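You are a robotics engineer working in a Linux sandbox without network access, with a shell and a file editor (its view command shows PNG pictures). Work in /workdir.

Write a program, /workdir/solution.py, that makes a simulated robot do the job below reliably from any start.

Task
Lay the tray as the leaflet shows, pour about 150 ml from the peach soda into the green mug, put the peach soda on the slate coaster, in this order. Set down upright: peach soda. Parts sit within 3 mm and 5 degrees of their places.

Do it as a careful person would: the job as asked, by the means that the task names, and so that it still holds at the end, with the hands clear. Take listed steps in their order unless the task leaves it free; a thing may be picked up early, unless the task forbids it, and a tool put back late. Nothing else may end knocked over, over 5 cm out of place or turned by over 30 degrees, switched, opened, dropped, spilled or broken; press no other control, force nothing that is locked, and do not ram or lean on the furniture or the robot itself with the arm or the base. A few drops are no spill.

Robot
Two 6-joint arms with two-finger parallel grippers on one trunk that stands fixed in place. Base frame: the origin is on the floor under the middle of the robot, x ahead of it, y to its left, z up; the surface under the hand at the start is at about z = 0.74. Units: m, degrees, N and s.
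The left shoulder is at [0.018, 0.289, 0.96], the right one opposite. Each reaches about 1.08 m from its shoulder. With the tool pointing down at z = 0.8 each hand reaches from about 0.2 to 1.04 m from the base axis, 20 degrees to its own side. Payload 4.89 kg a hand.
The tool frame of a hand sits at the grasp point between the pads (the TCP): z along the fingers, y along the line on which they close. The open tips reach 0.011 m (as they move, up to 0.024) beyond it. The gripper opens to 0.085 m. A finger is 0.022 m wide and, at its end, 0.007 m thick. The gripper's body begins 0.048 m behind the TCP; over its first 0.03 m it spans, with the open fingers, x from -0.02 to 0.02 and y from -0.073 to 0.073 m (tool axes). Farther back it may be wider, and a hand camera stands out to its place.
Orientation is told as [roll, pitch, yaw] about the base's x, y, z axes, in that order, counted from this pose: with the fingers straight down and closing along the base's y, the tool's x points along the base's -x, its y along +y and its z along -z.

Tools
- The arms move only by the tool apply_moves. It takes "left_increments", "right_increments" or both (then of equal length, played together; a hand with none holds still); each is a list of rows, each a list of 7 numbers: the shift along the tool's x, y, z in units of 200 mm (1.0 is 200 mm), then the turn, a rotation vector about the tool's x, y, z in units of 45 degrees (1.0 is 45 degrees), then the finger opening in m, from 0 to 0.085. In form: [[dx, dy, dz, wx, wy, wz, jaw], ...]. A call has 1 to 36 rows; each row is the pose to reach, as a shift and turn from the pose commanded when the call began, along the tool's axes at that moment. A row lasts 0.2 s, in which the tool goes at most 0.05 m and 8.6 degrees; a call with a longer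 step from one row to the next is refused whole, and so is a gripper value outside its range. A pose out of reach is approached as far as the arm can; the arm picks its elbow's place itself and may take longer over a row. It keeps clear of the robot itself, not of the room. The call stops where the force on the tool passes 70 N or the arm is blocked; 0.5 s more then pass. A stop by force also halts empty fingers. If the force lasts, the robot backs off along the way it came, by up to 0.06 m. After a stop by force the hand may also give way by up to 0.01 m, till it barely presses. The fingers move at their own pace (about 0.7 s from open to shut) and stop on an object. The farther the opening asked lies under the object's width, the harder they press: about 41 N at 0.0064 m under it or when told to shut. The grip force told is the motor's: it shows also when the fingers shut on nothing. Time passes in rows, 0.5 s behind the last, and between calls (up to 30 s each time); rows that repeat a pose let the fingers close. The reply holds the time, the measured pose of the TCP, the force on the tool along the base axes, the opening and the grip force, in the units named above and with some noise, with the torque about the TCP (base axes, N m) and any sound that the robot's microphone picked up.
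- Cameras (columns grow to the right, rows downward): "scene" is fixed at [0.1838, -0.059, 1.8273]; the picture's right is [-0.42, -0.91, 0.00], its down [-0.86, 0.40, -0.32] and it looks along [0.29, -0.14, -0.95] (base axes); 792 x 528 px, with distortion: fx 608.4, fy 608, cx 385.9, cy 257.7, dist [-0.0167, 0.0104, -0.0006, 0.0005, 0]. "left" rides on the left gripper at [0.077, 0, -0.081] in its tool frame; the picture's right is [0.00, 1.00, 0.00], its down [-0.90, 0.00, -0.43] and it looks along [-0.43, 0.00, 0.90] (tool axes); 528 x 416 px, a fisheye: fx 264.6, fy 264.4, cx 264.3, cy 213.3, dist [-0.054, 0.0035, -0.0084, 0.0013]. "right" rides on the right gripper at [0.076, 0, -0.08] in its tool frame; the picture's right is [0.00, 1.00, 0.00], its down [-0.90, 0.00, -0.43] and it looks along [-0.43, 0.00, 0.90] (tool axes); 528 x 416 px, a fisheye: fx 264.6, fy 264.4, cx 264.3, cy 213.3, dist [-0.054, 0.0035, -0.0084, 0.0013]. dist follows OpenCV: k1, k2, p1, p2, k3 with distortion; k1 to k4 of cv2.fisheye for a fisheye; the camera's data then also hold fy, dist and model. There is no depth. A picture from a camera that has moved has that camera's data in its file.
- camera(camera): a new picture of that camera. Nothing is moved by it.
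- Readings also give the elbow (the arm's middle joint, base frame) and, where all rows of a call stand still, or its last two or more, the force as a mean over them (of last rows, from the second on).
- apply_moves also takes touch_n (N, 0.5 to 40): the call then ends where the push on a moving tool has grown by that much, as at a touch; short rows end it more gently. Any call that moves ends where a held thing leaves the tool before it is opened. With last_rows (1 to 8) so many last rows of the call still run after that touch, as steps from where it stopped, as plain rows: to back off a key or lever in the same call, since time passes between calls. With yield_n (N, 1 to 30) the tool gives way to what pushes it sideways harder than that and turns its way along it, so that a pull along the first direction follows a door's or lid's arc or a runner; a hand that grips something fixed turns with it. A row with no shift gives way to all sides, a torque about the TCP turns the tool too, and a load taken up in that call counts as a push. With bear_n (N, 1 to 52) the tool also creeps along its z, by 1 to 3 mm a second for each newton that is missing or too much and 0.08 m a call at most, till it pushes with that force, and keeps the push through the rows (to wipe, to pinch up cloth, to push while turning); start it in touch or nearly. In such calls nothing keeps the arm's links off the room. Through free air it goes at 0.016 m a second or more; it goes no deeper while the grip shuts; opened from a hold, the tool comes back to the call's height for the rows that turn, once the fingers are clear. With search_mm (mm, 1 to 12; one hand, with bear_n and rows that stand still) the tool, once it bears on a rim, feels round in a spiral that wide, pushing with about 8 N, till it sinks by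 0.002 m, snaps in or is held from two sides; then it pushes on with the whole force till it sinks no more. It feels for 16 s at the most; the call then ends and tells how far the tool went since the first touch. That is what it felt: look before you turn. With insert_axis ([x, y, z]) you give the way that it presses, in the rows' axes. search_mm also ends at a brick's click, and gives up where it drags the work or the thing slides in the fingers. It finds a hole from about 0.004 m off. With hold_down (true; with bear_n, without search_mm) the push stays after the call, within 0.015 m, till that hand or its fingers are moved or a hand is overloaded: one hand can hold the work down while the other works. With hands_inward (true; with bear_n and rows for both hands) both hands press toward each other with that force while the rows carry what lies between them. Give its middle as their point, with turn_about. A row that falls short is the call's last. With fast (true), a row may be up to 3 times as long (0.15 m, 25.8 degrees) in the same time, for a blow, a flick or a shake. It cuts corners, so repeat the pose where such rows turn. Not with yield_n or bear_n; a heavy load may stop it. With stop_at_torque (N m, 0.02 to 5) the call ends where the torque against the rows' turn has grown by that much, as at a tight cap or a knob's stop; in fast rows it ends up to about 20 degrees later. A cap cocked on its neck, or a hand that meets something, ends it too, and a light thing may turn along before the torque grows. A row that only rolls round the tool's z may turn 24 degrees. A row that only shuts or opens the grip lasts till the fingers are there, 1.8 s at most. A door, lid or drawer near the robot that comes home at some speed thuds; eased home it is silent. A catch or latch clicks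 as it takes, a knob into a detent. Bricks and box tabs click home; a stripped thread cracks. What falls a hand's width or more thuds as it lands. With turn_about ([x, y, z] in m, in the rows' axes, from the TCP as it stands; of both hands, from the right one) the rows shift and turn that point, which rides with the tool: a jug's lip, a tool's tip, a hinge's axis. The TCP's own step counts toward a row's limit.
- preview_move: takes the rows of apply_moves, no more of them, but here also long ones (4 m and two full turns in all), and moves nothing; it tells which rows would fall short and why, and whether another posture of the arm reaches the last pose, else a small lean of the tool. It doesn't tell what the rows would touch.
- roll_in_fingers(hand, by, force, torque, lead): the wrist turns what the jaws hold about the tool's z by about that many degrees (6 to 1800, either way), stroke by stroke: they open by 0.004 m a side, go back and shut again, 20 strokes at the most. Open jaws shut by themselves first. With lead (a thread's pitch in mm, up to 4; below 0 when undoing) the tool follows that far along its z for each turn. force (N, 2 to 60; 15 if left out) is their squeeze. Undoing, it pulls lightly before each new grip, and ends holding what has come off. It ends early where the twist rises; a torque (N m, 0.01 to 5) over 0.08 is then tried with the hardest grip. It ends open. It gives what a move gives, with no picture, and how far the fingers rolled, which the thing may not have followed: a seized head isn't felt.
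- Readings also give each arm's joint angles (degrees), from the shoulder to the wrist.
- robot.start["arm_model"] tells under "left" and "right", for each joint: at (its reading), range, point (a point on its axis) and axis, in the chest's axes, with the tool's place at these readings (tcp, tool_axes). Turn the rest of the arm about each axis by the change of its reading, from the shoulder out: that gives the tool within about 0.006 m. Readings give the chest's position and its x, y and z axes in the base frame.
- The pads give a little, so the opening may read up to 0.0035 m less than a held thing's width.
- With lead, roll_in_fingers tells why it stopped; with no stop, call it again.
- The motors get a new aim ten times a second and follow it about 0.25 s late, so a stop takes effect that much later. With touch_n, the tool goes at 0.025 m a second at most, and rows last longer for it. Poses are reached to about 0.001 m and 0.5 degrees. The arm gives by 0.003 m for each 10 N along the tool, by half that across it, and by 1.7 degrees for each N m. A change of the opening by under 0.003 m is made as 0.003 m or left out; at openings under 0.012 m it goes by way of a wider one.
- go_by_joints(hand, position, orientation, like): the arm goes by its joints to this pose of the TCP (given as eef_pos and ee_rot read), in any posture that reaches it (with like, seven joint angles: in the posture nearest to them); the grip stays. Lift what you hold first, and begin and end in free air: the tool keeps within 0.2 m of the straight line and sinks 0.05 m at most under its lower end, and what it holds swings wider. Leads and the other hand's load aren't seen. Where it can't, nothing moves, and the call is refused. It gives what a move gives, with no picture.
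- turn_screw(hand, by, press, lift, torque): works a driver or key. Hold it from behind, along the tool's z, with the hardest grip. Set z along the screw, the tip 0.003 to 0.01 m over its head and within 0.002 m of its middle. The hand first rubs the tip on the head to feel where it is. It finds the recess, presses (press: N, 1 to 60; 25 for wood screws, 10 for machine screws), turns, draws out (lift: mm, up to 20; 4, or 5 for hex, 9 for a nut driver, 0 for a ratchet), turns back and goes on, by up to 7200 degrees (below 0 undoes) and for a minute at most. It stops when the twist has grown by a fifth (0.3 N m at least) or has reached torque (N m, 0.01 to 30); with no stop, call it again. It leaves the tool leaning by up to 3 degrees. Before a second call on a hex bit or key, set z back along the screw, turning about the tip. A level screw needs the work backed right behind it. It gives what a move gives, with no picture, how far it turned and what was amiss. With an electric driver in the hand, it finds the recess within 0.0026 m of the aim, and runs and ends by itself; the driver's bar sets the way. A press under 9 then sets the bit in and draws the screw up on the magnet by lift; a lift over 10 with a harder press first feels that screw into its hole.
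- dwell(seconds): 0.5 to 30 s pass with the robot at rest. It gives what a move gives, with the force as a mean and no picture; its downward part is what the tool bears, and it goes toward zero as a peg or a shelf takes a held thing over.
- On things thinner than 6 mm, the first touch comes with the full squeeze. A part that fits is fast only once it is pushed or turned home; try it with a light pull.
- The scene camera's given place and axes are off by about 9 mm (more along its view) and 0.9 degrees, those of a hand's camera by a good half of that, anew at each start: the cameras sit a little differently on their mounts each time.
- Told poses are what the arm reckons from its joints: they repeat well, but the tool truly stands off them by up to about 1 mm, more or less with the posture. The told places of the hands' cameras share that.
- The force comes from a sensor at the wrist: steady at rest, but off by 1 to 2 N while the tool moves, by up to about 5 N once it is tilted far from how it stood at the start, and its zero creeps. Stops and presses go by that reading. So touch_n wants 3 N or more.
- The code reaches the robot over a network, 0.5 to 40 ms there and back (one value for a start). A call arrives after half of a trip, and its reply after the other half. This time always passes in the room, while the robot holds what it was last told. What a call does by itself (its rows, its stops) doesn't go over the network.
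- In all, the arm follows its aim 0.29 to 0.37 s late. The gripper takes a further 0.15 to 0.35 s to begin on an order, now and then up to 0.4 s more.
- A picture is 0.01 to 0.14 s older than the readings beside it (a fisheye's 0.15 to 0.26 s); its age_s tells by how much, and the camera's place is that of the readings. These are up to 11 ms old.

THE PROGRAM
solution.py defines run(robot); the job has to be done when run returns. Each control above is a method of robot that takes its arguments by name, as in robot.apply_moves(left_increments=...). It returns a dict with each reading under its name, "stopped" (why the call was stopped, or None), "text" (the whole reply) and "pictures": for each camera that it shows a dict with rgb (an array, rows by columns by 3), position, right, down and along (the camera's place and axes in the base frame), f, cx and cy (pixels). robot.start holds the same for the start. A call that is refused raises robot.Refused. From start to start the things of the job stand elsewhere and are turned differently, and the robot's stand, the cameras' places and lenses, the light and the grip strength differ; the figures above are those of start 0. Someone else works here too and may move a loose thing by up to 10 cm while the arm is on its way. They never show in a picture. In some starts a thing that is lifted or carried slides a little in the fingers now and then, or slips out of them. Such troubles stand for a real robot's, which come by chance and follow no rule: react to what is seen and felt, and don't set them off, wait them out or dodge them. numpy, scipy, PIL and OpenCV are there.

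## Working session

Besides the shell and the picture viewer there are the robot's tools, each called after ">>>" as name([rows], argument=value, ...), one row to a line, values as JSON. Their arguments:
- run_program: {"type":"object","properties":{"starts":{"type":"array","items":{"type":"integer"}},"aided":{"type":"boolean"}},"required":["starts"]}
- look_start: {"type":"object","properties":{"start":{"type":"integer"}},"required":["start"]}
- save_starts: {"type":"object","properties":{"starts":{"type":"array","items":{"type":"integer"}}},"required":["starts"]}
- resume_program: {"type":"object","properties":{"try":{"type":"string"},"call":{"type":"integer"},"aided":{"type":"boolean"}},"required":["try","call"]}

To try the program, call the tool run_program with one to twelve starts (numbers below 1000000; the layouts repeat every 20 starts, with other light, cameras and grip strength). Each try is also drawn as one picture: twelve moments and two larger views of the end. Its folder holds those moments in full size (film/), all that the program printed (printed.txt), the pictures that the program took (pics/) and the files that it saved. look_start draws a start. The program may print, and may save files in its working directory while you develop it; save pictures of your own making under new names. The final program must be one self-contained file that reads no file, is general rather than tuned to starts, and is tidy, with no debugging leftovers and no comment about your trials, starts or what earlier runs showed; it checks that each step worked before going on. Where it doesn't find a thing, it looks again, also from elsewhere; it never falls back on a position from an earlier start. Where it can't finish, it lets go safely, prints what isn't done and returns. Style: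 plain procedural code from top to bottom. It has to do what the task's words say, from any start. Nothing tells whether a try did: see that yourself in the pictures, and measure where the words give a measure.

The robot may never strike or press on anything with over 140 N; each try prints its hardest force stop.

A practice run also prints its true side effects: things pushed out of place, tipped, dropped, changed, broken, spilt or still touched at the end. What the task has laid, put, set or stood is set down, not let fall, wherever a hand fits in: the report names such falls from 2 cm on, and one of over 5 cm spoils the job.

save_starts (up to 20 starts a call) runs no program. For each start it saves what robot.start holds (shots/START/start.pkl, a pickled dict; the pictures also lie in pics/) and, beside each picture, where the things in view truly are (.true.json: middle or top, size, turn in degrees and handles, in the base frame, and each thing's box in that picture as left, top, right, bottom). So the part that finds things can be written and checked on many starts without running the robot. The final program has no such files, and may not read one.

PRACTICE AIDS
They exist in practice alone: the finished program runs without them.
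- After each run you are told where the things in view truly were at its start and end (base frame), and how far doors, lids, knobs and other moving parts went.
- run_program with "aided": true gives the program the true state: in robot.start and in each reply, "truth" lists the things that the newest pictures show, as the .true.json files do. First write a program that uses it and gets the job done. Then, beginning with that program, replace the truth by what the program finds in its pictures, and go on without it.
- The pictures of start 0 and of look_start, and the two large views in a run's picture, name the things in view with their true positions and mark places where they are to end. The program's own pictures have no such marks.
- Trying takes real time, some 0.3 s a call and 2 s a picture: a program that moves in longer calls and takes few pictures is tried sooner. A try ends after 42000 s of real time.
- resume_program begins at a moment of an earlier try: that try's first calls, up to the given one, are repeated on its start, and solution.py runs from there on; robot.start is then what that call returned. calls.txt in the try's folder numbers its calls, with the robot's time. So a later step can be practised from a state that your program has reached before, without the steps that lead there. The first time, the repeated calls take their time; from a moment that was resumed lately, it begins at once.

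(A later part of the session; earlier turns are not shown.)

```bash
cd /workdir/dev && cat p3_edges.py p4_find.py | head -c 29900
```

```text
# ---------------------------------------------------------------- fitting outlines to edges
# An outline is an array of edge points in a thing's own axes. Each point holds its place, its tangent,
# its outward direction and a mix of red, green and blue that is higher inside the edge than outside
# (ANY stands for any change of colour).

WARM, LIGHT, ANY = np.array([1.0, 0.0, -1.0]), np.full(3, 1 / 3), np.zeros(3)
RED, GREEN, PEEL = np.array([1.0, -1.2, 0.0]), np.array([-0.8, 1.3, -0.5]), np.array([-0.7, 1.0, -0.5])


def edge_points(place, tangent, outward, mix):
    return np.stack(np.broadcast_arrays(place, tangent, outward, mix), 1)


def circle_edge(centre, radius, mix, count=48):
    outward = heading(np.arange(count) * 360 / count)
    return edge_points(centre + radius * outward, np.cross(UP, outward), outward, mix)


def rim_edge(eye, radius, height, mix, count=48):
    """The top edge of a flat cylinder, where it stands out against what lies below."""
    edge = circle_edge(height * UP, radius, mix, count)
    return edge[edge[:, 2] @ eye < radius]


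def box_edge(eye, half, height, mix):
    """The top edges of a flat box, where they stand out against what lies below."""
    sides = []
    for outward, away, length in ((X, *half), (-X, *half), (Y, *half[::-1]), (-Y, *half[::-1])):
        if eye @ outward < away:
            tangent = np.cross(UP, outward)
            along = np.outer(np.linspace(0.005 - length, length - 0.005, int(length * 200)), tangent)
            sides.append(edge_points(outward * away + along + height * UP, tangent, outward, mix))
    return np.concatenate(sides)


def shaft_edge(eye, radius, low, high, mix, count=12):
    """The two flanks of an upright cylinder."""
    spread = np.degrees(np.arccos(min(radius / norm(eye[:2]), 1.0)))
    levels = np.outer(np.linspace(low, high, count), UP)
    return np.concatenate([edge_points(levels + radius * outward, UP, outward, mix)
                           for outward in heading(bearing(eye) + np.array([-spread, spread]))])


def tray_outline(eye):
    rings = [circle_edge(np.r_[socket, SOCKET_TOP], SOCKET_RADIUS, -WARM, 16) for socket in SOCKETS.values()]
    return np.concatenate([box_edge(eye, np.subtract(TRAY_HALF, 0.0002), TRAY_WALL, WARM), *rings])


def pads_outline(eye):
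    """The edges of the wide open pads, in the tool's axes."""
    steps, tip, parts = np.linspace(0, 1, 12)[:, None], fingertip(WIDE), []
    for side in (-Y, Y):
        face = side * WIDE / 2 + tip * UP
        parts += [edge_points(face - 0.011 * X - (0.004 + 0.026 * steps) * UP, UP, -side, -LIGHT),
                  edge_points(face - 0.001 * UP + (0.014 * steps - 0.008) * X, X, -side, -LIGHT),
                  edge_points(face - 0.001 * UP + 0.0084 * X + (0.002 + 0.003 * steps) * side, Y, UP, -LIGHT)]
    return np.concatenate(parts)


def match_edges(view, outline, place, reach, mount=None):
    """Search across an outline for the picture's edges, up to reach pixels away.

    Returns the outline's points that met an edge, those edges' pixels and normals, and how many
    points were in view.
    """
    point, axes = place
    edge = outline((camera_pose(view, mount)[0] - point) @ axes)
    spots, tangents, outwards = point + edge[:, 0] @ axes.T, edge[:, 1] @ axes.T, edge[:, 2] @ axes.T
    pixels = project(view, spots, mount)
    normals = unit(project(view, spots + 1e-4 * tangents, mount) - pixels)[:, ::-1] * [1, -1]
    normals *= np.sign(((project(view, spots + 1e-4 * outwards, mount) - pixels) * normals).sum(1))[:, None]
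    steps = np.arange(-reach - 1.5, reach + 1.6, 0.5)
    colours = sample(view["image"], pixels[:, None] + steps[:, None] * normals[:, None], cv2.INTER_CUBIC)
    change, mix = colours[:, :-4] - colours[:, 4:], edge[:, None, 3]
    drop = np.where(norm(mix) > 0, (change * mix).sum(2), 0.7 * norm(change))
    before, here, after, steps = drop[:, :-2], drop[:, 1:-1], drop[:, 2:], steps[3:-3]
    peaks = np.where((here >= before) & (here > after), here, 0.0)
    best = np.arange(len(edge)), np.argmax(peaks * (1 - 0.5 * (steps / reach) ** 2), 1)
    curve = np.minimum(before[best] - 2 * here[best] + after[best], -1e-6)
    offsets = steps[best[1]] + 0.25 * (before[best] - after[best]) / curve
    in_view = sample(open_mask(view), pixels[None])[0] > 0.9
    met = in_view & (peaks[best] > 0.045)
    return edge[met, 0], (pixels + offsets[:, None] * normals)[met], normals[met], int(in_view.sum())


def edge_errors(view, match, place, mount=None):
    points, pixels, normals, _ = match
    return ((project(view, place[0] + points @ place[1].T, mount) - pixels) * normals).sum(1)


def nudged(place, change, pivot=None):
    """A place (point, axes) after a shift and a small turn about pivot."""
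    pivot = place[0] if pivot is None else pivot
    spin = Rotation.from_rotvec(change[3:]).as_matrix()
    return pivot + spin @ (place[0] - pivot) + change[:3], spin @ place[1]


ON_TABLE, ANY_WAY = np.diag([0.02, 0.02, 0.0, 0.0, 0.0, 0.3]), np.diag([0.005, 0.005, 0.01, 0.12, 0.12, 0.15])


def fit_outline(outline, place, views, freedom=ON_TABLE, reaches=(8, 4, 2.5), pivot=None):
    """Move a thing's place till its outline lies on the edges in the views.

    The columns of freedom are the likely changes of place (shift, turn). Returns the place and the
    share of the outline in view that lies on an edge.
    """
    freedom = freedom[:, norm(freedom.T) > 0]
    amounts = np.zeros(freedom.shape[1])

    def errors(trial):
        there = nudged(place, freedom @ trial, pivot)
        return np.concatenate([edge_errors(view, match, there) for view, match in zip(views, matches)])

    def misfit(trial):
        gaps = errors(trial)
        return np.r_[gaps / (1 + (4 * gaps / reach) ** 2) ** 0.35, trial]

    for reach in reaches:
        matches = [match_edges(view, outline, nudged(place, freedom @ amounts, pivot), reach) for view in views]
        amounts = least_squares(misfit, amounts, max_nfev=25).x
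    in_view = sum(match[3] for match in matches)
    return nudged(place, freedom @ amounts, pivot), np.sum(np.abs(errors(amounts)) < 0.9) / max(in_view, 12)


def search_outline(outline, place, views, freedom, reaches=(8, 4, 2.5), pivot=None):
    """Fit an outline from guesses ever farther from a place, till one fits well. Returns the best."""
    best = fit_outline(outline, place, views, freedom, reaches, pivot)
    for change in np.concatenate([size * freedom.T[norm(freedom.T) > 0.002] for size in (1, -1, 2, -2)]):
        if best[1] < 0.68:
            trial = fit_outline(outline, nudged(place, change, pivot), views, freedom, reaches, pivot)
            best = trial if trial[1] > best[1] + 0.05 else best
    return best


def calibrate(hand, views, tray):
    """Find how a hand's camera sits on its mount from views of the tray and the pads. Returns the tray and the fit."""
    values = np.r_[state["mount"][hand], 0.0, 0.0, 0.0]
    likely = np.array([0.01, 0.01, 0.02, 0.015, 0.015, 0.015, 0.03, 0.03, 0.1])
    trays = [(view, tray_outline, None) for view in views]
    pads = [(dict(view, masks={"open": np.ones_like(open_mask(view))}), pads_outline, view["tool"]) for view in views]

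    def tray_at(trial):
        return nudged(tray, np.r_[trial[6:8], 0.0, 0.0, 0.0, trial[8]])

    def errors(trial):
        return np.concatenate([edge_errors(view, match, place or tray_at(trial), trial[:6])
                               for (view, _, place), match in zip(targets, matches)])

    for reach, targets in ((20, trays), (10, trays), (7, trays + pads), (4, trays + pads), (2.5, trays + pads)):
        matches = [match_edges(view, outline, place or tray_at(values), reach, values[:6])
                   for view, outline, place in targets]
        values = least_squares(lambda trial: np.r_[errors(trial), 0.3 * trial / likely], values,
                               loss="cauchy", f_scale=reach / 6, x_scale=likely, max_nfev=30).x
    state["mount"][hand] = values[:6]
    for view in views:
        view["masks"].pop("open")
    return fit_outline(tray_outline, tray_at(values), views, reaches=(2.5,))


# ---------------------------------------------------------------- what the things look like

# Hue (degrees), saturation and brightness (the table's is 1), each from and to.
COLOURS = {"wood": (29.5, 42, 0.36, 0.72, 0.3, 1.5), "cork": (14, 29.5, 0.38, 0.72, 0.2, 1.2),
           "orange": (16, 34, 0.72, 1, 0.6, 3), "red": (-15, 13, 0.45, 1, 0.3, 3),
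           "blue": (205, 240, 0.25, 1, 0.08, 1.2), "green": (112, 150, 0.2, 1, 0.2, 1.3),
           "lime": (65, 110, 0.28, 1, 0.45, 1.6), "teal": (148, 200, 0.08, 0.45, 0.4, 1.4),
           "dark": (-60, 300, 0, 0.3, 0.12, 0.5), "steel": (-60, 300, 0, 0.36, 0.1, 0.7)}

CORK, WOOD = np.array([1.8, -3.0, 1.2]), np.array([1.1, 0.0, -0.6])
STICK_LENGTH, STICK_RADIUS = {"straw": 0.160, "stirrer": 0.141, "pick": 0.093}, 0.004
STICK_HEADS = {"stirrer": ((0.009, 0.129), (0.009, 0.136), (0.005, 0.141)),
               "pick": ((0.0075, 0.077), (0.0075, 0.090), (0.004, 0.093))}
BLOCK_HALF, BLOCK_HEIGHT, BLOCK_HOLES, BLOCK_FLOOR = (0.025, 0.07), 0.036, (-0.05, 0.0, 0.05), 0.006
MUG_HEIGHT, MUG_RIM, POT_HEIGHT, SAUCER_FLOOR, LID_PLUG, LID_HEIGHT = 0.088, 0.035, 0.05, 0.004, 0.008, 0.032
HANDLE_LINE = ((0.042, 0.074), (0.05, 0.0745), (0.057, 0.0735), (0.0625, 0.069), (0.065, 0.062),
               (0.0655, 0.052), (0.064, 0.044), (0.059, 0.0385), (0.05, 0.034), (0.042, 0.0305))
HANDLE_RADIUS = 0.0045
LIME_RADIUS, DISH_HEIGHT, COASTER_HEIGHT = 0.024, 0.04, 0.008
BOTTLE_RADIUS, BOTTLE_HEIGHT, BOTTLE_MOUTH = 0.032, 0.214, 0.012


def ring(radius, height, count=12):
    return radius * heading(np.arange(count) * 360 / count) + height * UP


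def patch(xs, ys, height):
    return np.array([(x, y, height) for x in xs for y in ys], float)


def frame(half_x, half_y, height):
    across = (-0.8, -0.4, 0.0, 0.4, 0.8)
    return np.r_[patch((-half_x, half_x), half_y * np.array(across), height),
                 patch(half_x * np.array(across), (-half_y, half_y), height)]


def on_leaflet(spots):
    """Points on the leaning leaflet from (to the left, up the sheet), counted from under its plan view."""
    return np.array([((up - 0.065) / 2, left, 0.004 + 0.866 * up) for left, up in spots])


def lime_arc(side, angles):
    angles = np.radians(angles)
    return np.stack([LIME_RADIUS * np.sin(angles), side + 0 * angles, LIME_RADIUS * np.cos(angles)], -1)


def lying_looks(colour, name):
    """Probes for a stick of one colour that lies along x, with its middle at the origin."""
    along = STICK_LENGTH[name] * np.array([0, -0.47, 0.47, -0.35, 0.35, -0.24, 0.24, -0.12, 0.12])
    shaft, beside = patch(along, [0], 0.005), patch(along, (-0.013, 0.013), 0.005)
    return range(0, 360, 5), (colour, 1.2, shaft), (colour, -1.2, beside)


# For each kind of thing: the turns to try, then probes as (colour, weight, points in its own axes).
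# A thing's origin is the middle of its foot; the lime's is its centre.
LOOKS = {
    "tray": (range(-45, 46, 15),
             ("wood", 1, patch((0, -0.08, -0.04, 0.04, 0.08), (0, -0.15, -0.1, -0.05, 0.05, 0.1, 0.15), 0.02)),
             ("wood", -1, frame(0.105, 0.175, 0.015))),
    "leaflet": (range(-36, 37, 4),
                ("wood", 0.5, on_leaflet([(a, b) for a in (0, -0.04, 0.04) for b in (0.065, 0.044, 0.084)])),
                ("wood", 0.5, on_leaflet([(0.105, 0.055), (0.07, 0.05), (0.28, 0.18), (0.3, 0.19), (0.33, 0.195),
                                          (0.295, 0.064), (0.315, 0.064)])),
                ("wood", -1, on_leaflet([(a, b) for a in (-0.03, 0, 0.03, 0.08, 0.11) for b in (0.025, 0.1)]))),
    "saucer": ((0,), ("cork", 1, np.r_[ring(0, 0.01, 1), ring(0.018, 0.012, 6), ring(0.034, 0.016)]),
               ("cork", -1, ring(0.048, 0.012))),
    "pot": ((0,), ("blue", 1, ring(0.028, POT_HEIGHT, 16)), ("blue", -1, ring(0.04, POT_HEIGHT))),
    "lid": ((0,), ("wood", 1, np.r_[ring(0, 0.03, 1), ring(0.015, 0.013, 6), ring(0.026, 0.013)]),
            ("wood", -2, ring(0.04, 0.011))),
    "mug": ((0,), ("green", 0.7, np.r_[ring(0, MUG_HEIGHT, 1), ring(0.015, MUG_HEIGHT, 6), ring(0.029, MUG_HEIGHT)]),
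            ("green", 0.3, ring(0.012, 0.045, 6)), ("green", -0.7, ring(0.046, MUG_HEIGHT)),
            ("green", -1.5, ring(0.09, 0.05))),
    "lime": (range(-90, 90, 15), ("lime", 1, lime_arc(0.0, [0, -15, 15, -30, 30, -45, 45, -60, 60]) * 0.93),
             ("lime", -0.5, np.r_[lime_arc(-0.008, [-40, 0, 40]), lime_arc(0.008, [-40, 0, 40])]),
             ("lime", -0.5, ring(0.033, 0.0))),
    "lying mug": ((0,), ("green", 1, np.r_[ring(0, 0.036, 1), ring(0.02, 0.036, 6), ring(0.038, 0.036)]),
                  ("green", -1, ring(0.08, 0.036))),
    "lying lime": ((0,), ("lime", 1, np.r_[ring(0.008, 0.007, 6), ring(0.017, 0.007)]),
                   ("lime", -1, ring(0.03, 0.007))),
    "block": (range(-90, 90, 12), ("wood", 1, patch((0, -0.019, 0.019), (0, -0.064, -0.03, 0.03, 0.064), BLOCK_HEIGHT)),
              ("wood", -1, frame(0.036, 0.081, 0.03)), ("wood", -1, frame(0.06, 0.1, 0.02))),
    "coaster": (range(-45, 45, 15), ("dark", 1, np.r_[ring(0, 0.008, 1), frame(0.048, 0.048, COASTER_HEIGHT)]),
                ("dark", -2, frame(0.066, 0.066, 0.005))),
    "bottle": ((0,), ("teal", 0.8, np.r_[ring(0, 0.165, 1), ring(0.018, 0.162, 8), ring(0.007, 0.182, 4)]),
               ("teal", 0.3, ring(0.015, 0.03, 6)), ("teal", -1, ring(0.048, 0.165)), ("green", -1, ring(0.0, 0.1, 1))),
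    "straw": lying_looks("steel", "straw"),
    "stirrer": (*lying_looks("orange", "stirrer"), ("orange", 0.3, ring(0.006, 0.005, 6) + 0.062 * X)),
    "pick": (range(0, 360, 6), ("red", 0.6, ring(0.004, 0.005, 4)), ("red", -1, ring(0.016, 0.005, 6)),
             ("wood", 0.4, patch(np.linspace(-0.078, -0.02, 5), [0], 0.005)),
             ("wood", -0.4, patch(np.linspace(-0.078, -0.02, 5), (-0.01, 0.01), 0.005))),
}


def saucer_outline(eye):
    inner = circle_edge(0.016 * UP, 0.0356, -LIGHT)
    return np.r_[rim_edge(eye, 0.039, 0.016, CORK), inner[inner[:, 2] @ eye > 0.02]]


def pot_outline(eye):
    inner = circle_edge(POT_HEIGHT * UP, 0.0273, -LIGHT)
    return np.r_[rim_edge(eye, 0.0309, POT_HEIGHT, -WARM - LIGHT), inner[inner[:, 2] @ eye > 0.02]]


def lid_outline(eye):
    under = circle_edge(0.009 * UP, 0.0308, WOOD, 72)
    return np.r_[rim_edge(eye, 0.0308, 0.0133, ANY, 72), under[under[:, 2] @ eye > 0.0308]]


def handle_edge(eye):
    """The flanks of the mug's handle, where no other part of the handle lies before or behind them."""
    line = np.array([(x, 0.0, z) for x, z in HANDLE_LINE])
    line = np.insert(line, range(1, len(line)), (line[1:] + line[:-1]) / 2, 0)
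    tangents = unit(np.gradient(line, axis=0))
    across = unit(np.cross(tangents, line - eye))
    edge = np.concatenate([edge_points(line + HANDLE_RADIUS * side, tangents, side, GREEN)
                           for side in (across, -across)])
    return edge[norm(np.cross(unit(edge[:, None, 0] - eye), line - eye)).min(1) > 0.93 * HANDLE_RADIUS]


def mug_from_the_side(eye):
    """The mug's flanks and ends, and as much of the handle as stands out from them."""
    flanks = [shaft_edge(eye, 0.031 + 0.068 * z, z, z, ANY, 1) for z in np.linspace(0.01, 0.082, 13)]
    ends = [near_edge(eye * np.sign((height * UP - eye) @ outward), radius, height, outward, ANY, 55)
            for radius, height, outward in ((0.037, MUG_HEIGHT, UP), (0.03, 0.0, -UP))]
    handle = handle_edge(eye)
    beside = np.abs(unit(np.cross(handle[:, 0] - eye, UP)) @ eye) > 0.039
    return np.concatenate([*flanks, *ends, handle[beside]])


def mug_outline(eye):
    if eye[2] < 0.85 * norm(eye[:2]):
        return mug_from_the_side(eye)
    return np.concatenate([circle_edge(MUG_HEIGHT * UP, 0.037, -LIGHT, 40),
                           circle_edge(MUG_HEIGHT * UP, 0.0338, LIGHT, 40), handle_edge(eye)])


def lime_face(eye):
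    """The ring of pith and the sides of the slit, on the face that is turned to the eye."""
    face = 0.0035 * np.sign(eye[1]) * Y
    outward = unit(lime_arc(0.0, np.linspace(-160, 160, 28)))
    slit = face - np.outer(np.linspace(0.004, 0.019, 8), UP)
    return np.concatenate([edge_points(face + 0.022 * outward, np.cross(Y, outward), outward, LIGHT),
                           *(edge_points(slit + 0.0018 * side, UP, side, -LIGHT) for side in (X, -X))])


def lime_outline(eye):
    if abs(eye[1]) > 2 * np.hypot(eye[0], eye[2]):
        return lime_face(eye)
    facing = np.degrees(np.arctan2(eye[0], eye[2]))
    spread = np.degrees(np.arccos(LIME_RADIUS / max(np.hypot(eye[0], eye[2]), LIME_RADIUS)))
    parts = []
    for side in (-1, 1):
        arc = lime_arc(side * 0.0035, facing + spread * np.linspace(-0.75, 0.75, 16))
        end = lime_arc(np.linspace(-0.002, 0.002, 4), np.full(4, facing + side * spread))
        parts += [edge_points(arc, np.cross(Y, unit(arc)), side * Y, PEEL),
                  edge_points(end, Y, unit(end * [1, 0, 1]), PEEL)]
    return np.concatenate(parts)


def head_edge(eye, profile, mix):
    """Silhouette of a stick's head, given as rings of (radius, height), without the side of its shaft."""
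    points = np.concatenate([ring(radius, height, 32) for radius, height in profile])
    sight = unit(points.mean(0) - eye)
    across = unit(np.cross(sight, UP))
    angles = np.radians(np.linspace(-100, 100, 16))[:, None]
    outward = np.sin(angles) * across + np.cos(angles) * np.cross(across, sight)
    return edge_points(points[np.argmax(outward @ unit(points - eye).T, 1)], np.cross(sight, outward), outward, mix)


def end_edge(eye, height, outward):
    """The edge that the straw's end shows against what lies behind it."""
    toward = np.sign((eye - height * UP) @ -outward) * heading(bearing(eye) + np.linspace(-30, 30, 4))
    return edge_points(height * UP + STICK_RADIUS * toward, np.cross(UP, toward), outward, ANY)


def straw_outline(eye):
    length = STICK_LENGTH["straw"]
    if eye[2] - length > 0.8 * norm(eye[:2]):
        return circle_edge(length * UP, 0.0031, -0.4 * LIGHT, 16)
    return np.r_[shaft_edge(eye, STICK_RADIUS, 0.005, length - 0.005, ANY, 20),
                 end_edge(eye, 0, -UP), end_edge(eye, length, UP)]


def stirrer_outline(eye):
    return np.r_[head_edge(eye, STICK_HEADS["stirrer"], RED), shaft_edge(eye, STICK_RADIUS, 0.035, 0.1, RED)]


def pick_outline(eye):
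    head = np.r_[head_edge(eye, STICK_HEADS["pick"], RED), shaft_edge(eye, 0.0075, 0.079, 0.088, RED, 3)]
    if eye[2] - STICK_LENGTH["pick"] > 0.8 * norm(eye[:2]):
        return head
    return np.r_[head, shaft_edge(eye, STICK_RADIUS, 0.003, 0.065, ANY, 14)]


def near_edge(eye, radius, height, outward, mix, spread=50):
    """The part of a ring round an upright cylinder that faces the eye."""
    around = heading(bearing(eye) + np.linspace(-spread, spread, 14))
    return edge_points(radius * around + height * UP, np.cross(UP, around), outward, mix)


def held_bottle_outline(eye):
    """The bottle's body, squeezed by the jaws, as the camera of the holding hand sees it."""
    bands = [near_edge(eye, BOTTLE_RADIUS, height, UP, mix, 35)
             for height, mix in ((0.0811, -RED), (0.0959, RED), (0.1376, LIGHT), (0.1429, RED))]
    return np.concatenate([shaft_edge(eye, 0.0288, 0.035, 0.065, ANY, 7),
                           near_edge(eye, 0.024, 0.0022, -UP, 2 * GREEN, 35), *bands])


def bottle_outline(eye):
    """The bands of the label and the ring on the neck. From steeply above, the narrow bands don't show."""
    if eye[2] < 0.11 and norm(eye[:2]) < 0.125:
        return held_bottle_outline(eye)
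    parts = [near_edge(eye, BOTTLE_RADIUS, 0.0963, UP, -LIGHT), near_edge(eye, BOTTLE_RADIUS, 0.138, UP, LIGHT)]
    if norm(eye[:2]) > 0.7 * (eye[2] - 0.11):
        parts += [shaft_edge(eye, BOTTLE_RADIUS, 0.084, 0.094, RED, 4),
                  shaft_edge(eye, BOTTLE_RADIUS, 0.1, 0.134, WARM, 6),
                  near_edge(eye, BOTTLE_RADIUS, 0.0816, UP, -RED), near_edge(eye, BOTTLE_RADIUS, 0.1433, UP, RED)]
    if eye[2] > BOTTLE_HEIGHT + 0.05:
        collar = circle_edge(0.197 * UP, 0.016, LIGHT, 32)
        parts.append(collar[collar[:, 2] @ heading(bearing(eye)) > -0.3])
    return np.concatenate(parts)


def block_outline(eye):
    return box_edge(eye, BLOCK_HALF, BLOCK_HEIGHT, WARM)


def coaster_outline(eye):
    return box_edge(eye, (0.055, 0.055), COASTER_HEIGHT, -LIGHT)


OUTLINES = {"tray": tray_outline, "saucer": saucer_outline, "pot": pot_outline, "lid": lid_outline,
            "mug": mug_outline, "lime": lime_outline, "block": block_outline, "coaster": coaster_outline,
            "straw": straw_outline, "stirrer": stirrer_outline, "pick": pick_outline, "bottle": bottle_outline}


# ---------------------------------------------------------------- finding things

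def thin_mask(view):
    """Where a picture shows a narrow stripe that is darker or less warm than what lies on both its sides."""
    layers = np.dstack([view["image"][..., 2], view["image"] @ (1.5 * WARM)])
    return cv2.morphologyEx(layers, cv2.MORPH_BLACKHAT, np.ones((13, 13), np.uint8)).max(2) > 0.2


def colour_mask(view, colour):
    if colour not in view["masks"]:
        hsv = cv2.cvtColor(view["image"], cv2.COLOR_RGB2HSV)
        hsv[..., 0] = wrap(hsv[..., 0] - 120) + 120
        low, high = np.reshape(COLOURS[colour], (3, 2)).T
        inside = ((hsv >= low) & (hsv <= high)).all(2) & (colour != "steel" or thin_mask(view))
        view["masks"][colour] = cv2.GaussianBlur(inside.astype(np.float32), (0, 0), 1.0)
    return view["masks"][colour]


def colour_share(views, colour, points):
    """For each row of points: how many of those in view have the colour. Steep, near views count most."""
    hits, seen, most = 0.0, 0.0, 0.0
    for view in views:
        pixels = project(view, points)
        sight = camera_pose(view)[0] - points[:, 0]
        weight = np.abs(sight[:, 2]) / norm(sight) ** 4
        visible = sample(open_mask(view), pixels)
        hits = hits + weight * (visible * sample(colour_mask(view, colour), pixels)).mean(1)
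        seen = seen + weight * visible.mean(1)
        most = np.maximum(most, weight)
    return hits / np.maximum(seen, np.maximum(most * 0.4 / len(views), 2.0))


def likeness(kind, views, guesses, level):
    """How well the views show a thing at each guess of (x, y, turn)."""
    origins = np.c_[guesses[:, :2], np.full(len(guesses), level)]
    axes = turn(UP, guesses[:, 2]).transpose(0, 2, 1)
    return sum(weight * colour_share(views, colour, origins[:, None] + points @ axes)
               for colour, weight, points in LOOKS[kind][1:])


def grid(*values):
    return np.stack(np.meshgrid(*values, indexing="ij"), -1).reshape(-1, len(values)).astype(float)


def likely_places(kind, views, level, middle, span, count=4):
    """The places within span of middle whose colours best suit a thing, as (likeness, place), best first."""
    turns, (colour, _, points) = LOOKS[kind][:2]
    step = 0.016 if kind == "tray" else 0.005 if kind in ("lime", *STICK_LENGTH) else 0.008
    spots = grid(*(np.arange(m - s, m + s + 1e-6, step) for m, s in zip(middle, np.broadcast_to(span, 2))), [level])
    cue = points if len(turns) == 1 else points[:1]
    share = np.concatenate([colour_share(views, colour, part[:, None] + cue[::4])
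                            for part in np.array_split(spots, len(spots) // 20000 + 1)])
    spots = spots[np.argsort(-share)[:min(np.sum(share > 0.25), 1500)]]
    guesses = np.array([(x, y, angle) for x, y, _ in spots for angle in turns])
    scores = np.concatenate([[], *(likeness(kind, views, guesses[k:k + 20000], level)
                                   for k in range(0, len(guesses), 20000))])
    found = []
    while len(found) < count and np.any(scores > 0.15):
        guess = guesses[np.argmax(scores)]
        scores[norm(guesses[:, :2] - guess[:2]) < 0.05] = 0.0
        for size in (1.0, 0.35):
            shifts = size * step * np.linspace(-1, 1, 5)
            spins = size * turns.step * np.linspace(-0.6, 0.6, 5) if len(turns) > 1 else [0]
            near = guess + grid(shifts, shifts, spins)
            fine = likeness(kind, views, near, level)
            guess = near[fine > fine.max() - 0.01].mean(0)
        found.append((float(fine.max()), (np.r_[guess[:2], level], turn(UP, guess[2]))))
    return sorted(found, key=lambda entry: -entry[0])


def with_handle(place, views):
    """The mug's place, turned about its axis so that its x points along the handle, which is never under it."""
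    turns = place[1] @ turn(UP, np.arange(0, 360, 2.0))
    bar = np.array([(0.045, 0, 0.073), (0.053, 0, 0.073), (0.061, 0, 0.07), (0.066, 0, 0.06), (0.066, 0, 0.045)])
    beside = -0.7, np.r_[bar + 0.011 * Y, bar - 0.011 * Y]
    if is_lying(place):
        beside = -1.0, bar + 0.011 * unit([0.045, 0, 0.055] - bar)
    score = sum(weight * colour_share(views, "green", place[0] + probes @ turns.transpose(0, 2, 1))
                for weight, probes in ((1, bar), beside))
    score = sum(np.roll(score, shift) for shift in range(-2, 3)) / 5 - (turns[:, 2, 0] < -0.6)
    return (place[0], turns[np.argmax(score)]), score.max()


def with_slit(place, views):
    """The lime's place, rolled so that its z points away from the slit."""
    sights = [unit(camera_pose(view)[0] - place[0]) @ place[1][:, 1] for view in views]
    best = np.argmax(np.abs(sights))
    rolls = place[1] @ turn(Y, np.arange(0, 360, 3.0))
    slit = 0.0035 * np.sign(sights[best]) * Y - np.outer(np.linspace(0.005, 0.017, 7), UP)
    colours = sample(views[best]["image"], project(views[best], place[0] + slit @ rolls.transpose(0, 2, 1)))
    return place[0], rolls[np.argmin(colours.sum(1) @ (WARM + PEEL + LIGHT))]


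def clearest(views, point, count):
    """The views that show a point from closest by."""
    def distance(view):
        shown = sample(open_mask(view), project(view, point + ring(0.03, 0.03))[None]).mean()
        return norm(camera_pose(view)[0] - point) + (1 - shown)
    return sorted(views, key=distance)[:count]


def find(kind, views, level, middle, span):
    """All places near middle where the views show a thing of this kind, the surest first."""
    found = []
    for score, place in likely_places(kind, views, level, middle, span):
        share, near = 1.0, clearest(views, place[0], 2)
        if kind == "bottle":
            place, share = fit_outline(bottle_outline, place, views, reaches=(14, 7, 4, 2.5))
        elif kind in OUTLINES:
            place, share = fit_outline(OUTLINES[kind], place, near, reaches=(20, 8, 4, 2.5)[kind != "tray":])
        if kind == "mug":
            place, handle = with_handle(place, views)
            place, share = fit_outline(mug_outline, place, near, reaches=(4, 2.5))
            share *= handle > 0.15
        if min(score, share) > 0.35 and score + share > 1.15:
            found.append((score + share, place))
    return [place for _, place in sorted(found, key=lambda entry: -entry[0])]
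```

```bash
cd /workdir/dev && ls bak7 && cat p5_arm.py p6_look.py
```

```text
p1_base.py
p2_cam.py
p3_edges.py
p4_find.py
p5_arm.py
p6_look.py
p7_lay.py
p8_pour.py
p9_run.py
# ---------------------------------------------------------------- reach and clearance

# Upright cylinders (x, y, radius, top) that cover each thing.
POSTS = {
    "tray": [*((x, y, 0.005, TRAY_WALL) for x in (-0.086, 0.086) for y in np.linspace(-0.156, 0.156, 27)),
             *((x, y, 0.005, TRAY_WALL) for y in (-0.156, 0.156) for x in np.linspace(-0.074, 0.074, 13)),
             *((x, y, SOCKET_RADIUS, SOCKET_TOP) for x, y in SOCKETS.values())],
    "leaflet": [(x, y, 0.018, z)
                for x, y, z in on_leaflet(grid(np.linspace(-0.05, 0.35, 14), np.linspace(0.03, 0.3, 8)))],
    "saucer": [(0, 0, 0.039, 0.016)], "pot": [(0, 0, 0.031, POT_HEIGHT)],
    "dish": [(x, 0, 0.04, DISH_HEIGHT) for x in (-0.035, 0.035)],
    "lid": [(0, 0, 0.031, 0.014), (0, 0, 0.008, LID_HEIGHT)], "coaster": [(0, 0, 0.07, COASTER_HEIGHT)],
    "mug": [(0, 0, 0.037, MUG_HEIGHT), (0.047, 0, 0.009, 0.078), (0.063, 0, 0.009, 0.078)],
    "lime": [(x, 0, 0.006, LIME_RADIUS) for x in np.linspace(-0.018, 0.018, 5)],
    "block": [(0, y, 0.03, BLOCK_HEIGHT) for y in np.linspace(-0.048, 0.048, 5)],
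    "straw": [(0, 0, 0.005, STICK_LENGTH["straw"])], "stirrer": [(0, 0, 0.01, STICK_LENGTH["stirrer"])],
    "pick": [(0, 0, 0.008, STICK_LENGTH["pick"])],
    "bottle": [(0, 0, BOTTLE_RADIUS, 0.175), (0, 0, 0.017, BOTTLE_HEIGHT)],
}


def kind_of(name):
    return name.split()[-1]


def arm_joints(hand, poses):
    """For each pose: the elbow, the forearm's end, the two wrist joints and the arm's heading."""
    base, along = arm_base(hand), tool_axes(poses)[:, :, 2]
    wrist = poses[:, :3] - HAND_LENGTH * along
    facing = arm_heading(hand, wrist)
    left = heading(facing + 90)
    knuckle = wrist - WRIST_LINK * unit(np.cross(along, left))
    end = knuckle + SIDE[hand] * WRIST_ASIDE * left
    span, forward = norm(end - base)[:, None], unit(end - base)
    part = np.minimum((span ** 2 + UPPER_ARM ** 2 - FOREARM ** 2) / (2 * span), UPPER_ARM)
    elbow = base + part * forward + np.sqrt(UPPER_ARM ** 2 - part ** 2) * np.cross(forward, left)
    return elbow, end, knuckle, wrist, facing


def slack(hand, poses):
    """How far (m) each pose lies within what the arm can reach; negative where it lies outside."""
    _, end, knuckle, wrist, facing = arm_joints(hand, poses)
    out, along = end - arm_base(hand), tool_axes(poses)[:, :, 2]
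    outward = np.minimum(SIDE[hand] * wrap(bearing(along) - facing), 90)
    fold = norm(along[:, :2]) * np.sin(np.radians(outward))
    over_base = np.interp(wrist[:, 2], [0.98, 1.05], [0.0, 0.06])
    stretch = [0.805 - norm(out), norm(out) - 0.23 + over_base, (out * heading(facing)).sum(1) - 0.17 + over_base / 3]
    body = [np.minimum(joint[:, 0] - 0.22, norm((joint - arm_base(OTHER[hand]))[:, :2]) - 0.33)
            for joint in (wrist, knuckle)]
    twist = np.abs(poses[:, 3] - facing) + 0.6 * np.abs(poses[:, 4])
    return np.min([*stretch, *body, 0.3 * (0.79 - fold), 0.4 * (0.935 + fold), 0.002 * (167 - twist)], 0)


def hand_balls(opening):
    """Balls (x, y, z, radius) that cover the gripper and its camera, in the tool's axes."""
    half, tip = opening / 2, fingertip(opening)
    finger = np.array([(-0.007, half + 0.0035, tip - 0.004, 0.005), (0.007, half + 0.0035, tip - 0.004, 0.005),
                       (0, half + 0.004, tip - 0.022, 0.012), (0, half + 0.012, tip - 0.045, 0.016),
                       (0, 0.03 + 0.55 * half, -0.066, 0.022), (0, 0.018, -0.07, 0.025), (0, 0.04, -0.095, 0.025)])
    body = [(0, 0, -0.115, 0.043), (0, 0, -0.155, 0.042), (0, 0, -0.195, 0.045),
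            (0.082, 0, -0.093, 0.028), (0.055, 0, -0.12, 0.025)]
    return np.r_[finger, finger * [1, -1, 1, 1], body]


def load_balls(hand):
    """Small balls on the outside of what a hand holds, in the tool's axes."""
    if hand not in state["load"]:
        return np.zeros((0, 4))
    name, (point, axes) = state["load"][hand]
    spots = np.concatenate([ring(radius, height, 6) + [x, y, 0] for x, y, radius, top in POSTS[kind_of(name)]
                            for height in np.linspace(-top if name == "lime" else 0, top, 2 + int(top / 0.05))])
    return np.c_[point + spots @ axes.T, np.full(len(spots), 0.002)]


def arm_balls(hand, poses, tool_balls):
    """Centres (for each pose) and radii of balls that cover the tool and the arm up to the elbow."""
    elbow, end, knuckle, wrist, _ = arm_joints(hand, poses)
    links = [wrist, knuckle, (knuckle + end) / 2, *(end + part * (elbow - end) for part in np.linspace(0, 1, 6))]
    tool = poses[:, None, :3] + tool_balls[:, :3] @ tool_axes(poses).transpose(0, 2, 1)
    return np.concatenate([tool, np.stack(links, 1)], 1), np.r_[tool_balls[:, 3], [0.06] * 4, [0.052] * 4, 0.08]


def posts_in_room(ignoring):
    held = [name for name, _ in state["load"].values()]
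    posts = [np.zeros((1, 4))]
    for name, (point, axes) in state["things"].items():
        if name not in ignoring and name not in held:
            own = np.array(POSTS[kind_of(name)], float)
            posts.append(np.c_[point + own[:, [0, 1, 3]] @ axes.T, own[:, 2]])
    return np.concatenate(posts)


def clearance(hand, poses, tool_balls, ignoring=(), other_poses=None):
    """For each pose, the gap (m) between the arm and the things or the other arm."""
    centres, radii = arm_balls(hand, poses, tool_balls)
    spots, posts = centres.reshape(-1, 3), posts_in_room(ignoring)
    aside, above = cdist(spots[:, :2], posts[:, :2]) - posts[:, 3], spots[:, 2:] - posts[:, 2]
    gaps = np.sqrt((np.maximum(aside, 0) ** 2 + np.maximum(above, 0) ** 2).min(1))
    other = OTHER[hand]
    other_poses = current_pose(other)[None] if other_poses is None else other_poses
    others, sizes = arm_balls(other, other_poses, np.r_[hand_balls(state["jaw"][other]), load_balls(other)])
    apart = (cdist(spots, others.reshape(-1, 3)) - np.tile(sizes, len(others))).min(1)
    return (np.minimum(gaps, apart - 0.02).reshape(len(poses), -1) - radii).min(1)


def awkwardness(hand, poses, opening, ignoring, rise):
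    """How ill each pose suits for work, with the way to it from rise away. From 100 on it can't be done."""
    stages = [poses + np.c_[part * np.broadcast_to(rise, (len(poses), 3)), np.zeros((len(poses), 3))]
              for part in (0.0, 0.5, 1.0)]
    parked = parking(OTHER[hand])[None]
    room = np.min([clearance(hand, stage, hand_balls(opening), ignoring, parked) for stage in stages], 0)
    reach = np.min([slack(hand, stage) for stage in stages], 0)
    twist = np.abs(poses[:, 3] - arm_joints(hand, poses)[4])
    return (np.interp(room, [0.0, 0.001, 0.012, 0.04], [100, 20, 3, 0])
            + np.interp(reach, [0.0, 0.001, 0.012, 0.04], [100, 4, 0.5, 0]) + twist / 120)


def facing_poses(hand, poses):
    """The same poses, with their yaws counted as the wrist can turn."""
    facing = arm_joints(hand, poses)[4]
    return np.c_[poses[:, :3], facing + wrap(poses[:, 3] - facing), poses[:, 4:]]


def within_reach(hand, pose, least=0.003, span=0.4):
    """A pose drawn in or pushed out, by up to span, as far as the arm's reach needs it."""
    outward = unit((pose[:3] - arm_base(hand)) * [1, 1, 0])
    poses = np.array([shifted(pose, out * outward) for out in sorted(np.arange(-span, span + 0.005, 0.01), key=abs)])
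    return poses[np.argmax(slack(hand, poses) > least)]


def raised_to(hand, pose, level):
    least = min(slack(hand, pose[None])[0], 0.002) - 0.002
    return within_reach(hand, shifted(pose, max(level - pose[2], 0.0) * UP), least, 0.12)


def plain_ways(ends):
    for up, over in ends:
        yield [up, over]
        for ahead in (-0.08, 0.1):
            yield [up, shifted((up + over) / 2, ahead * X), over]


def detours(ends):
    """Ever wider ways with two bends."""
    chance = np.random.default_rng(0)
    for spread in np.linspace(0.3, 1.0, 2000):
        up, over = ends[chance.integers(len(ends))]
        bends = np.outer([0.25, 0.75], over - up) + spread * chance.normal(0, [0.2, 0.2, 0, 30, 0, 0], (2, 6))
        yield [up, *(up + bends), over]


def holds_bottle(hand):
    return hand in state["load"] and state["load"][hand][0] == "bottle"


def route(hand, start, goal):
    """Corners of the lowest clear way up, across and down to a goal."""
    balls = np.r_[hand_balls(WIDE if hand not in state["load"] else state["jaw"][hand]), load_balls(hand)]
    least = min(slack(hand, np.array([start, goal])).min(), 0.0) - 0.005
    ends = [(raised_to(hand, start, level), raised_to(hand, goal, level))
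            for level in max(start[2], goal[2]) + np.arange(0.0, 0.36, 0.02)]
    best, best_room = None, 0.003
    for ways in (plain_ways(ends), detours(ends)):
        for way in ways:
            across = np.r_[way[0][None], sample_path(way, 0.02, 8)]
            room = clearance(hand, across, balls).min() if slack(hand, across).min() > least else 0.0
            if room > best_room:
                best, best_room = [*way, goal], room
            if room > (0.055 if holds_bottle(hand) else 0.025):
                break
        if best:
            return best
    raise RuntimeError(f"there is no clear way for the {hand} hand")


def travel(hand, goal, **options):
    go(hand, route(hand, current_pose(hand), goal), eased=holds_bottle(hand), **options)


def parking(hand):
    """A pose out of the way, in which a held bottle stays upright."""
    lean = current_pose(hand)[4] if holds_bottle(hand) else 0.0
    wrist = pose_at([0.36, 0.7 * SIDE[hand], 1.1 + HAND_LENGTH], 30 * SIDE[hand], lean)
    return shifted(wrist, HAND_LENGTH * tool_axes(wrist)[:, 2])


def park(hand):
    if norm(measured(hand)[0] - parking(hand)[:3]) > 0.02:
        travel(hand, parking(hand))


def look_from(hand, pose):
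    state["jaw"][hand] = WIDE
    travel(hand, pose, rest=3)
    return take_view(hand)


def look_down(hand, point, level=1.03, yaw=0.0):
    """A view from above a point, or from as near to that as the hand gets."""
    park(OTHER[hand])
    return look_from(hand, within_reach(hand, pose_at([*point[:2], level], yaw)))


# ---------------------------------------------------------------- keeping track of the things

WHOLE_TABLE = (0.68, 0.0), (0.42, 0.75)
LOOKOUTS = [(hand, x, y * SIDE[hand]) for x, y in ((0.5, 0.42), (0.55, 0.12), (0.78, 0.42), (0.75, 0.14))
            for hand in HANDS]
ROUND = ("saucer", "mug", "pot", "lid", "bottle")


def is_free(name, place):
    """Whether a thing can stand at a place, given where the others are."""
    for other, there in state["things"].items():
        x, y, z = relative(there, place)[0]
        if other == "leaflet":
            taken = x > -0.04 and -0.07 < y < 0.37
        elif other == "tray":
            taken = z < RECESS_FLOOR / 2 and abs(x) < TRAY_HALF[0] and abs(y) < TRAY_HALF[1]
        else:
            taken = kind_of(other) in ROUND and np.hypot(x, y) < 0.04 and abs(z) < 0.003
        if taken and other != name:
            return False
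    return True


def note_sticks(views):
    """Tell by their heads' colours which stick stands in which hole of the block."""
    holes = [combined(state["things"]["block"], (np.array([0, y, BLOCK_FLOOR]), np.eye(3))) for y in BLOCK_HOLES]
    for name, colour in (("stirrer", "orange"), ("pick", "red"), ("straw", "dark")):
        if name not in state["taken"]:
            heads = np.array([point + ring(0.003, STICK_LENGTH[name] - 0.006, 4) for point, _ in holes])
            state["things"][name] = holes.pop(int(np.argmax(colour_share(views, colour, heads))))


def note(name, place, views):
    """Remember a thing's place, and the places of what goes with it."""
    things = state["things"]
    if name == "tray":
        for part in state["laid"]:
            things[part] = combined(place, relative(things["tray"], things[part]))
    things[name] = place
    if name == "block":
        note_sticks(views)
    if name == "lime" and name not in state["taken"]:
        things["dish"] = np.r_[place[0][:2], TABLE], place[1]


def spot(name, views, middle, span, level=None):
    """Search the views for a thing. Returns whether it was found."""
    level = TABLE + DISH_HEIGHT * (name == "lime") if level is None else level
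    places = [place for place in find(kind_of(name), views, level, middle, span) if is_free(name, place)]
    if places:
        note(name, places[0], views)
    return bool(places)


def refined(name, place, views):
    """A thing's place fitted to the views, and how well it fits. A standing stick may lean in its hole."""
    outline = OUTLINES[kind_of(name)]
    if name in STICK_LENGTH and not is_lying(place):
        return search_outline(outline, place, views, np.diag([0.0005, 0.0005, 0, 0.03, 0.03, 0]))
    rise = np.diag([0, 0, 0.0005 * (name in ("bottle", "tray")), 0, 0, 0])
    fits = [fit_outline(outline, place, views, ON_TABLE / 5 + rise)]
    if name == "mug" and not is_lying(place):
        point, axes = with_handle(fits[0][0], views)[0]
        fits += [fit_outline(outline, (point, axes @ spin), views, ON_TABLE / 5) for spin in turn(UP, [-5, 0, 5])]
    return max(fits, key=lambda fit: fit[1])


def still_there(name, views, least=0.55):
    """Refine a thing's place. Returns False where the views don't show it about there."""
    place, share = refined(name, state["things"][name], views)
    if share > least:
        note(name, place, views)
    return share > least


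def look_around(what, found, views):
    """Add views from elsewhere till found(views) is true."""
    for hand, x, y in LOOKOUTS:
        if views and found(views):
            return
        if hand not in state["load"]:
            views.append(look_down(hand, (x, y), 1.08))
    if not found(views):
        raise RuntimeError(f"the {what} was not found")


def spot_tray_roughly(views):
    for score, place in likely_places("tray", views, TABLE, *WHOLE_TABLE, count=1):
        if score > 0.55:
            state["things"]["tray"] = place
            return True
    return False


def calibrate_on_tray(hand, views):
    """Look at the tray from several sides and find the hand camera's true place from that."""
    side = SIDE[hand]
    for level in (1.0, 1.04):
        x, y, _ = state["things"]["tray"][0]
        for out, yaw in ((0.08, -100), (0.03, 0), (0.08, 80)):
            views.append(look_from(hand, pose_at([x - 0.04, y + side * out, level + 0.02 * (yaw != 0)], side * yaw)))
        for some in (views, views[-3:]):
            state["mount"][hand] = np.zeros(6)
            spot_tray_roughly(some[-3:])
            tray, share = calibrate(hand, some, state["things"]["tray"])
            if share > 0.75:
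                state["things"]["tray"] = tray
                return
    raise RuntimeError(f"the {hand} camera could not be calibrated on the tray")


def survey():
    """Calibrate both hand cameras and find every thing of the job."""
    things = state["things"]
    look_around("tray", spot_tray_roughly, [make_view(hand, state["reply"]["pictures"][hand]) for hand in HANDS])
    x, y, _ = things["tray"][0]
    own = {hand: [look_from(hand, pose_at([x - 0.08, y + 0.36 * SIDE[hand], 1.08]))] for hand in HANDS}
    calibrate_on_tray("left", own["left"])
    park("left")
    calibrate_on_tray("right", own["right"])
    views = own["left"] + own["right"]
    behind_tray = things["tray"][0][:2] + [0.27, -0.15], (0.17, 0.3)
    look_around("leaflet", lambda seen: spot("leaflet", seen, *behind_tray), views)
    for name in ("bottle", "block", "mug", "left saucer", "right saucer", "pot", "lid", "lime", "coaster"):
        look_around(name, lambda seen: spot(name, seen, *WHOLE_TABLE), views)
    things["right saucer"], things["left saucer"] = sorted([things[name] for name in RECESSES], key=lambda p: p[0][1])


def find_again(hand, name, views):
    """Search for a thing that has been moved: first near by, then all over the table."""
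    name = "block" if name in STICK_LENGTH else name
    point = state["things"][name][0]
    if spot(name, views, point[:2], 0.13):
        return
    if hand not in state["load"] and spot(name, [look_down(hand, point)], point[:2], 0.2):
        return
    look_around(name, lambda seen: spot(name, seen[-2:], *WHOLE_TABLE), [])
```

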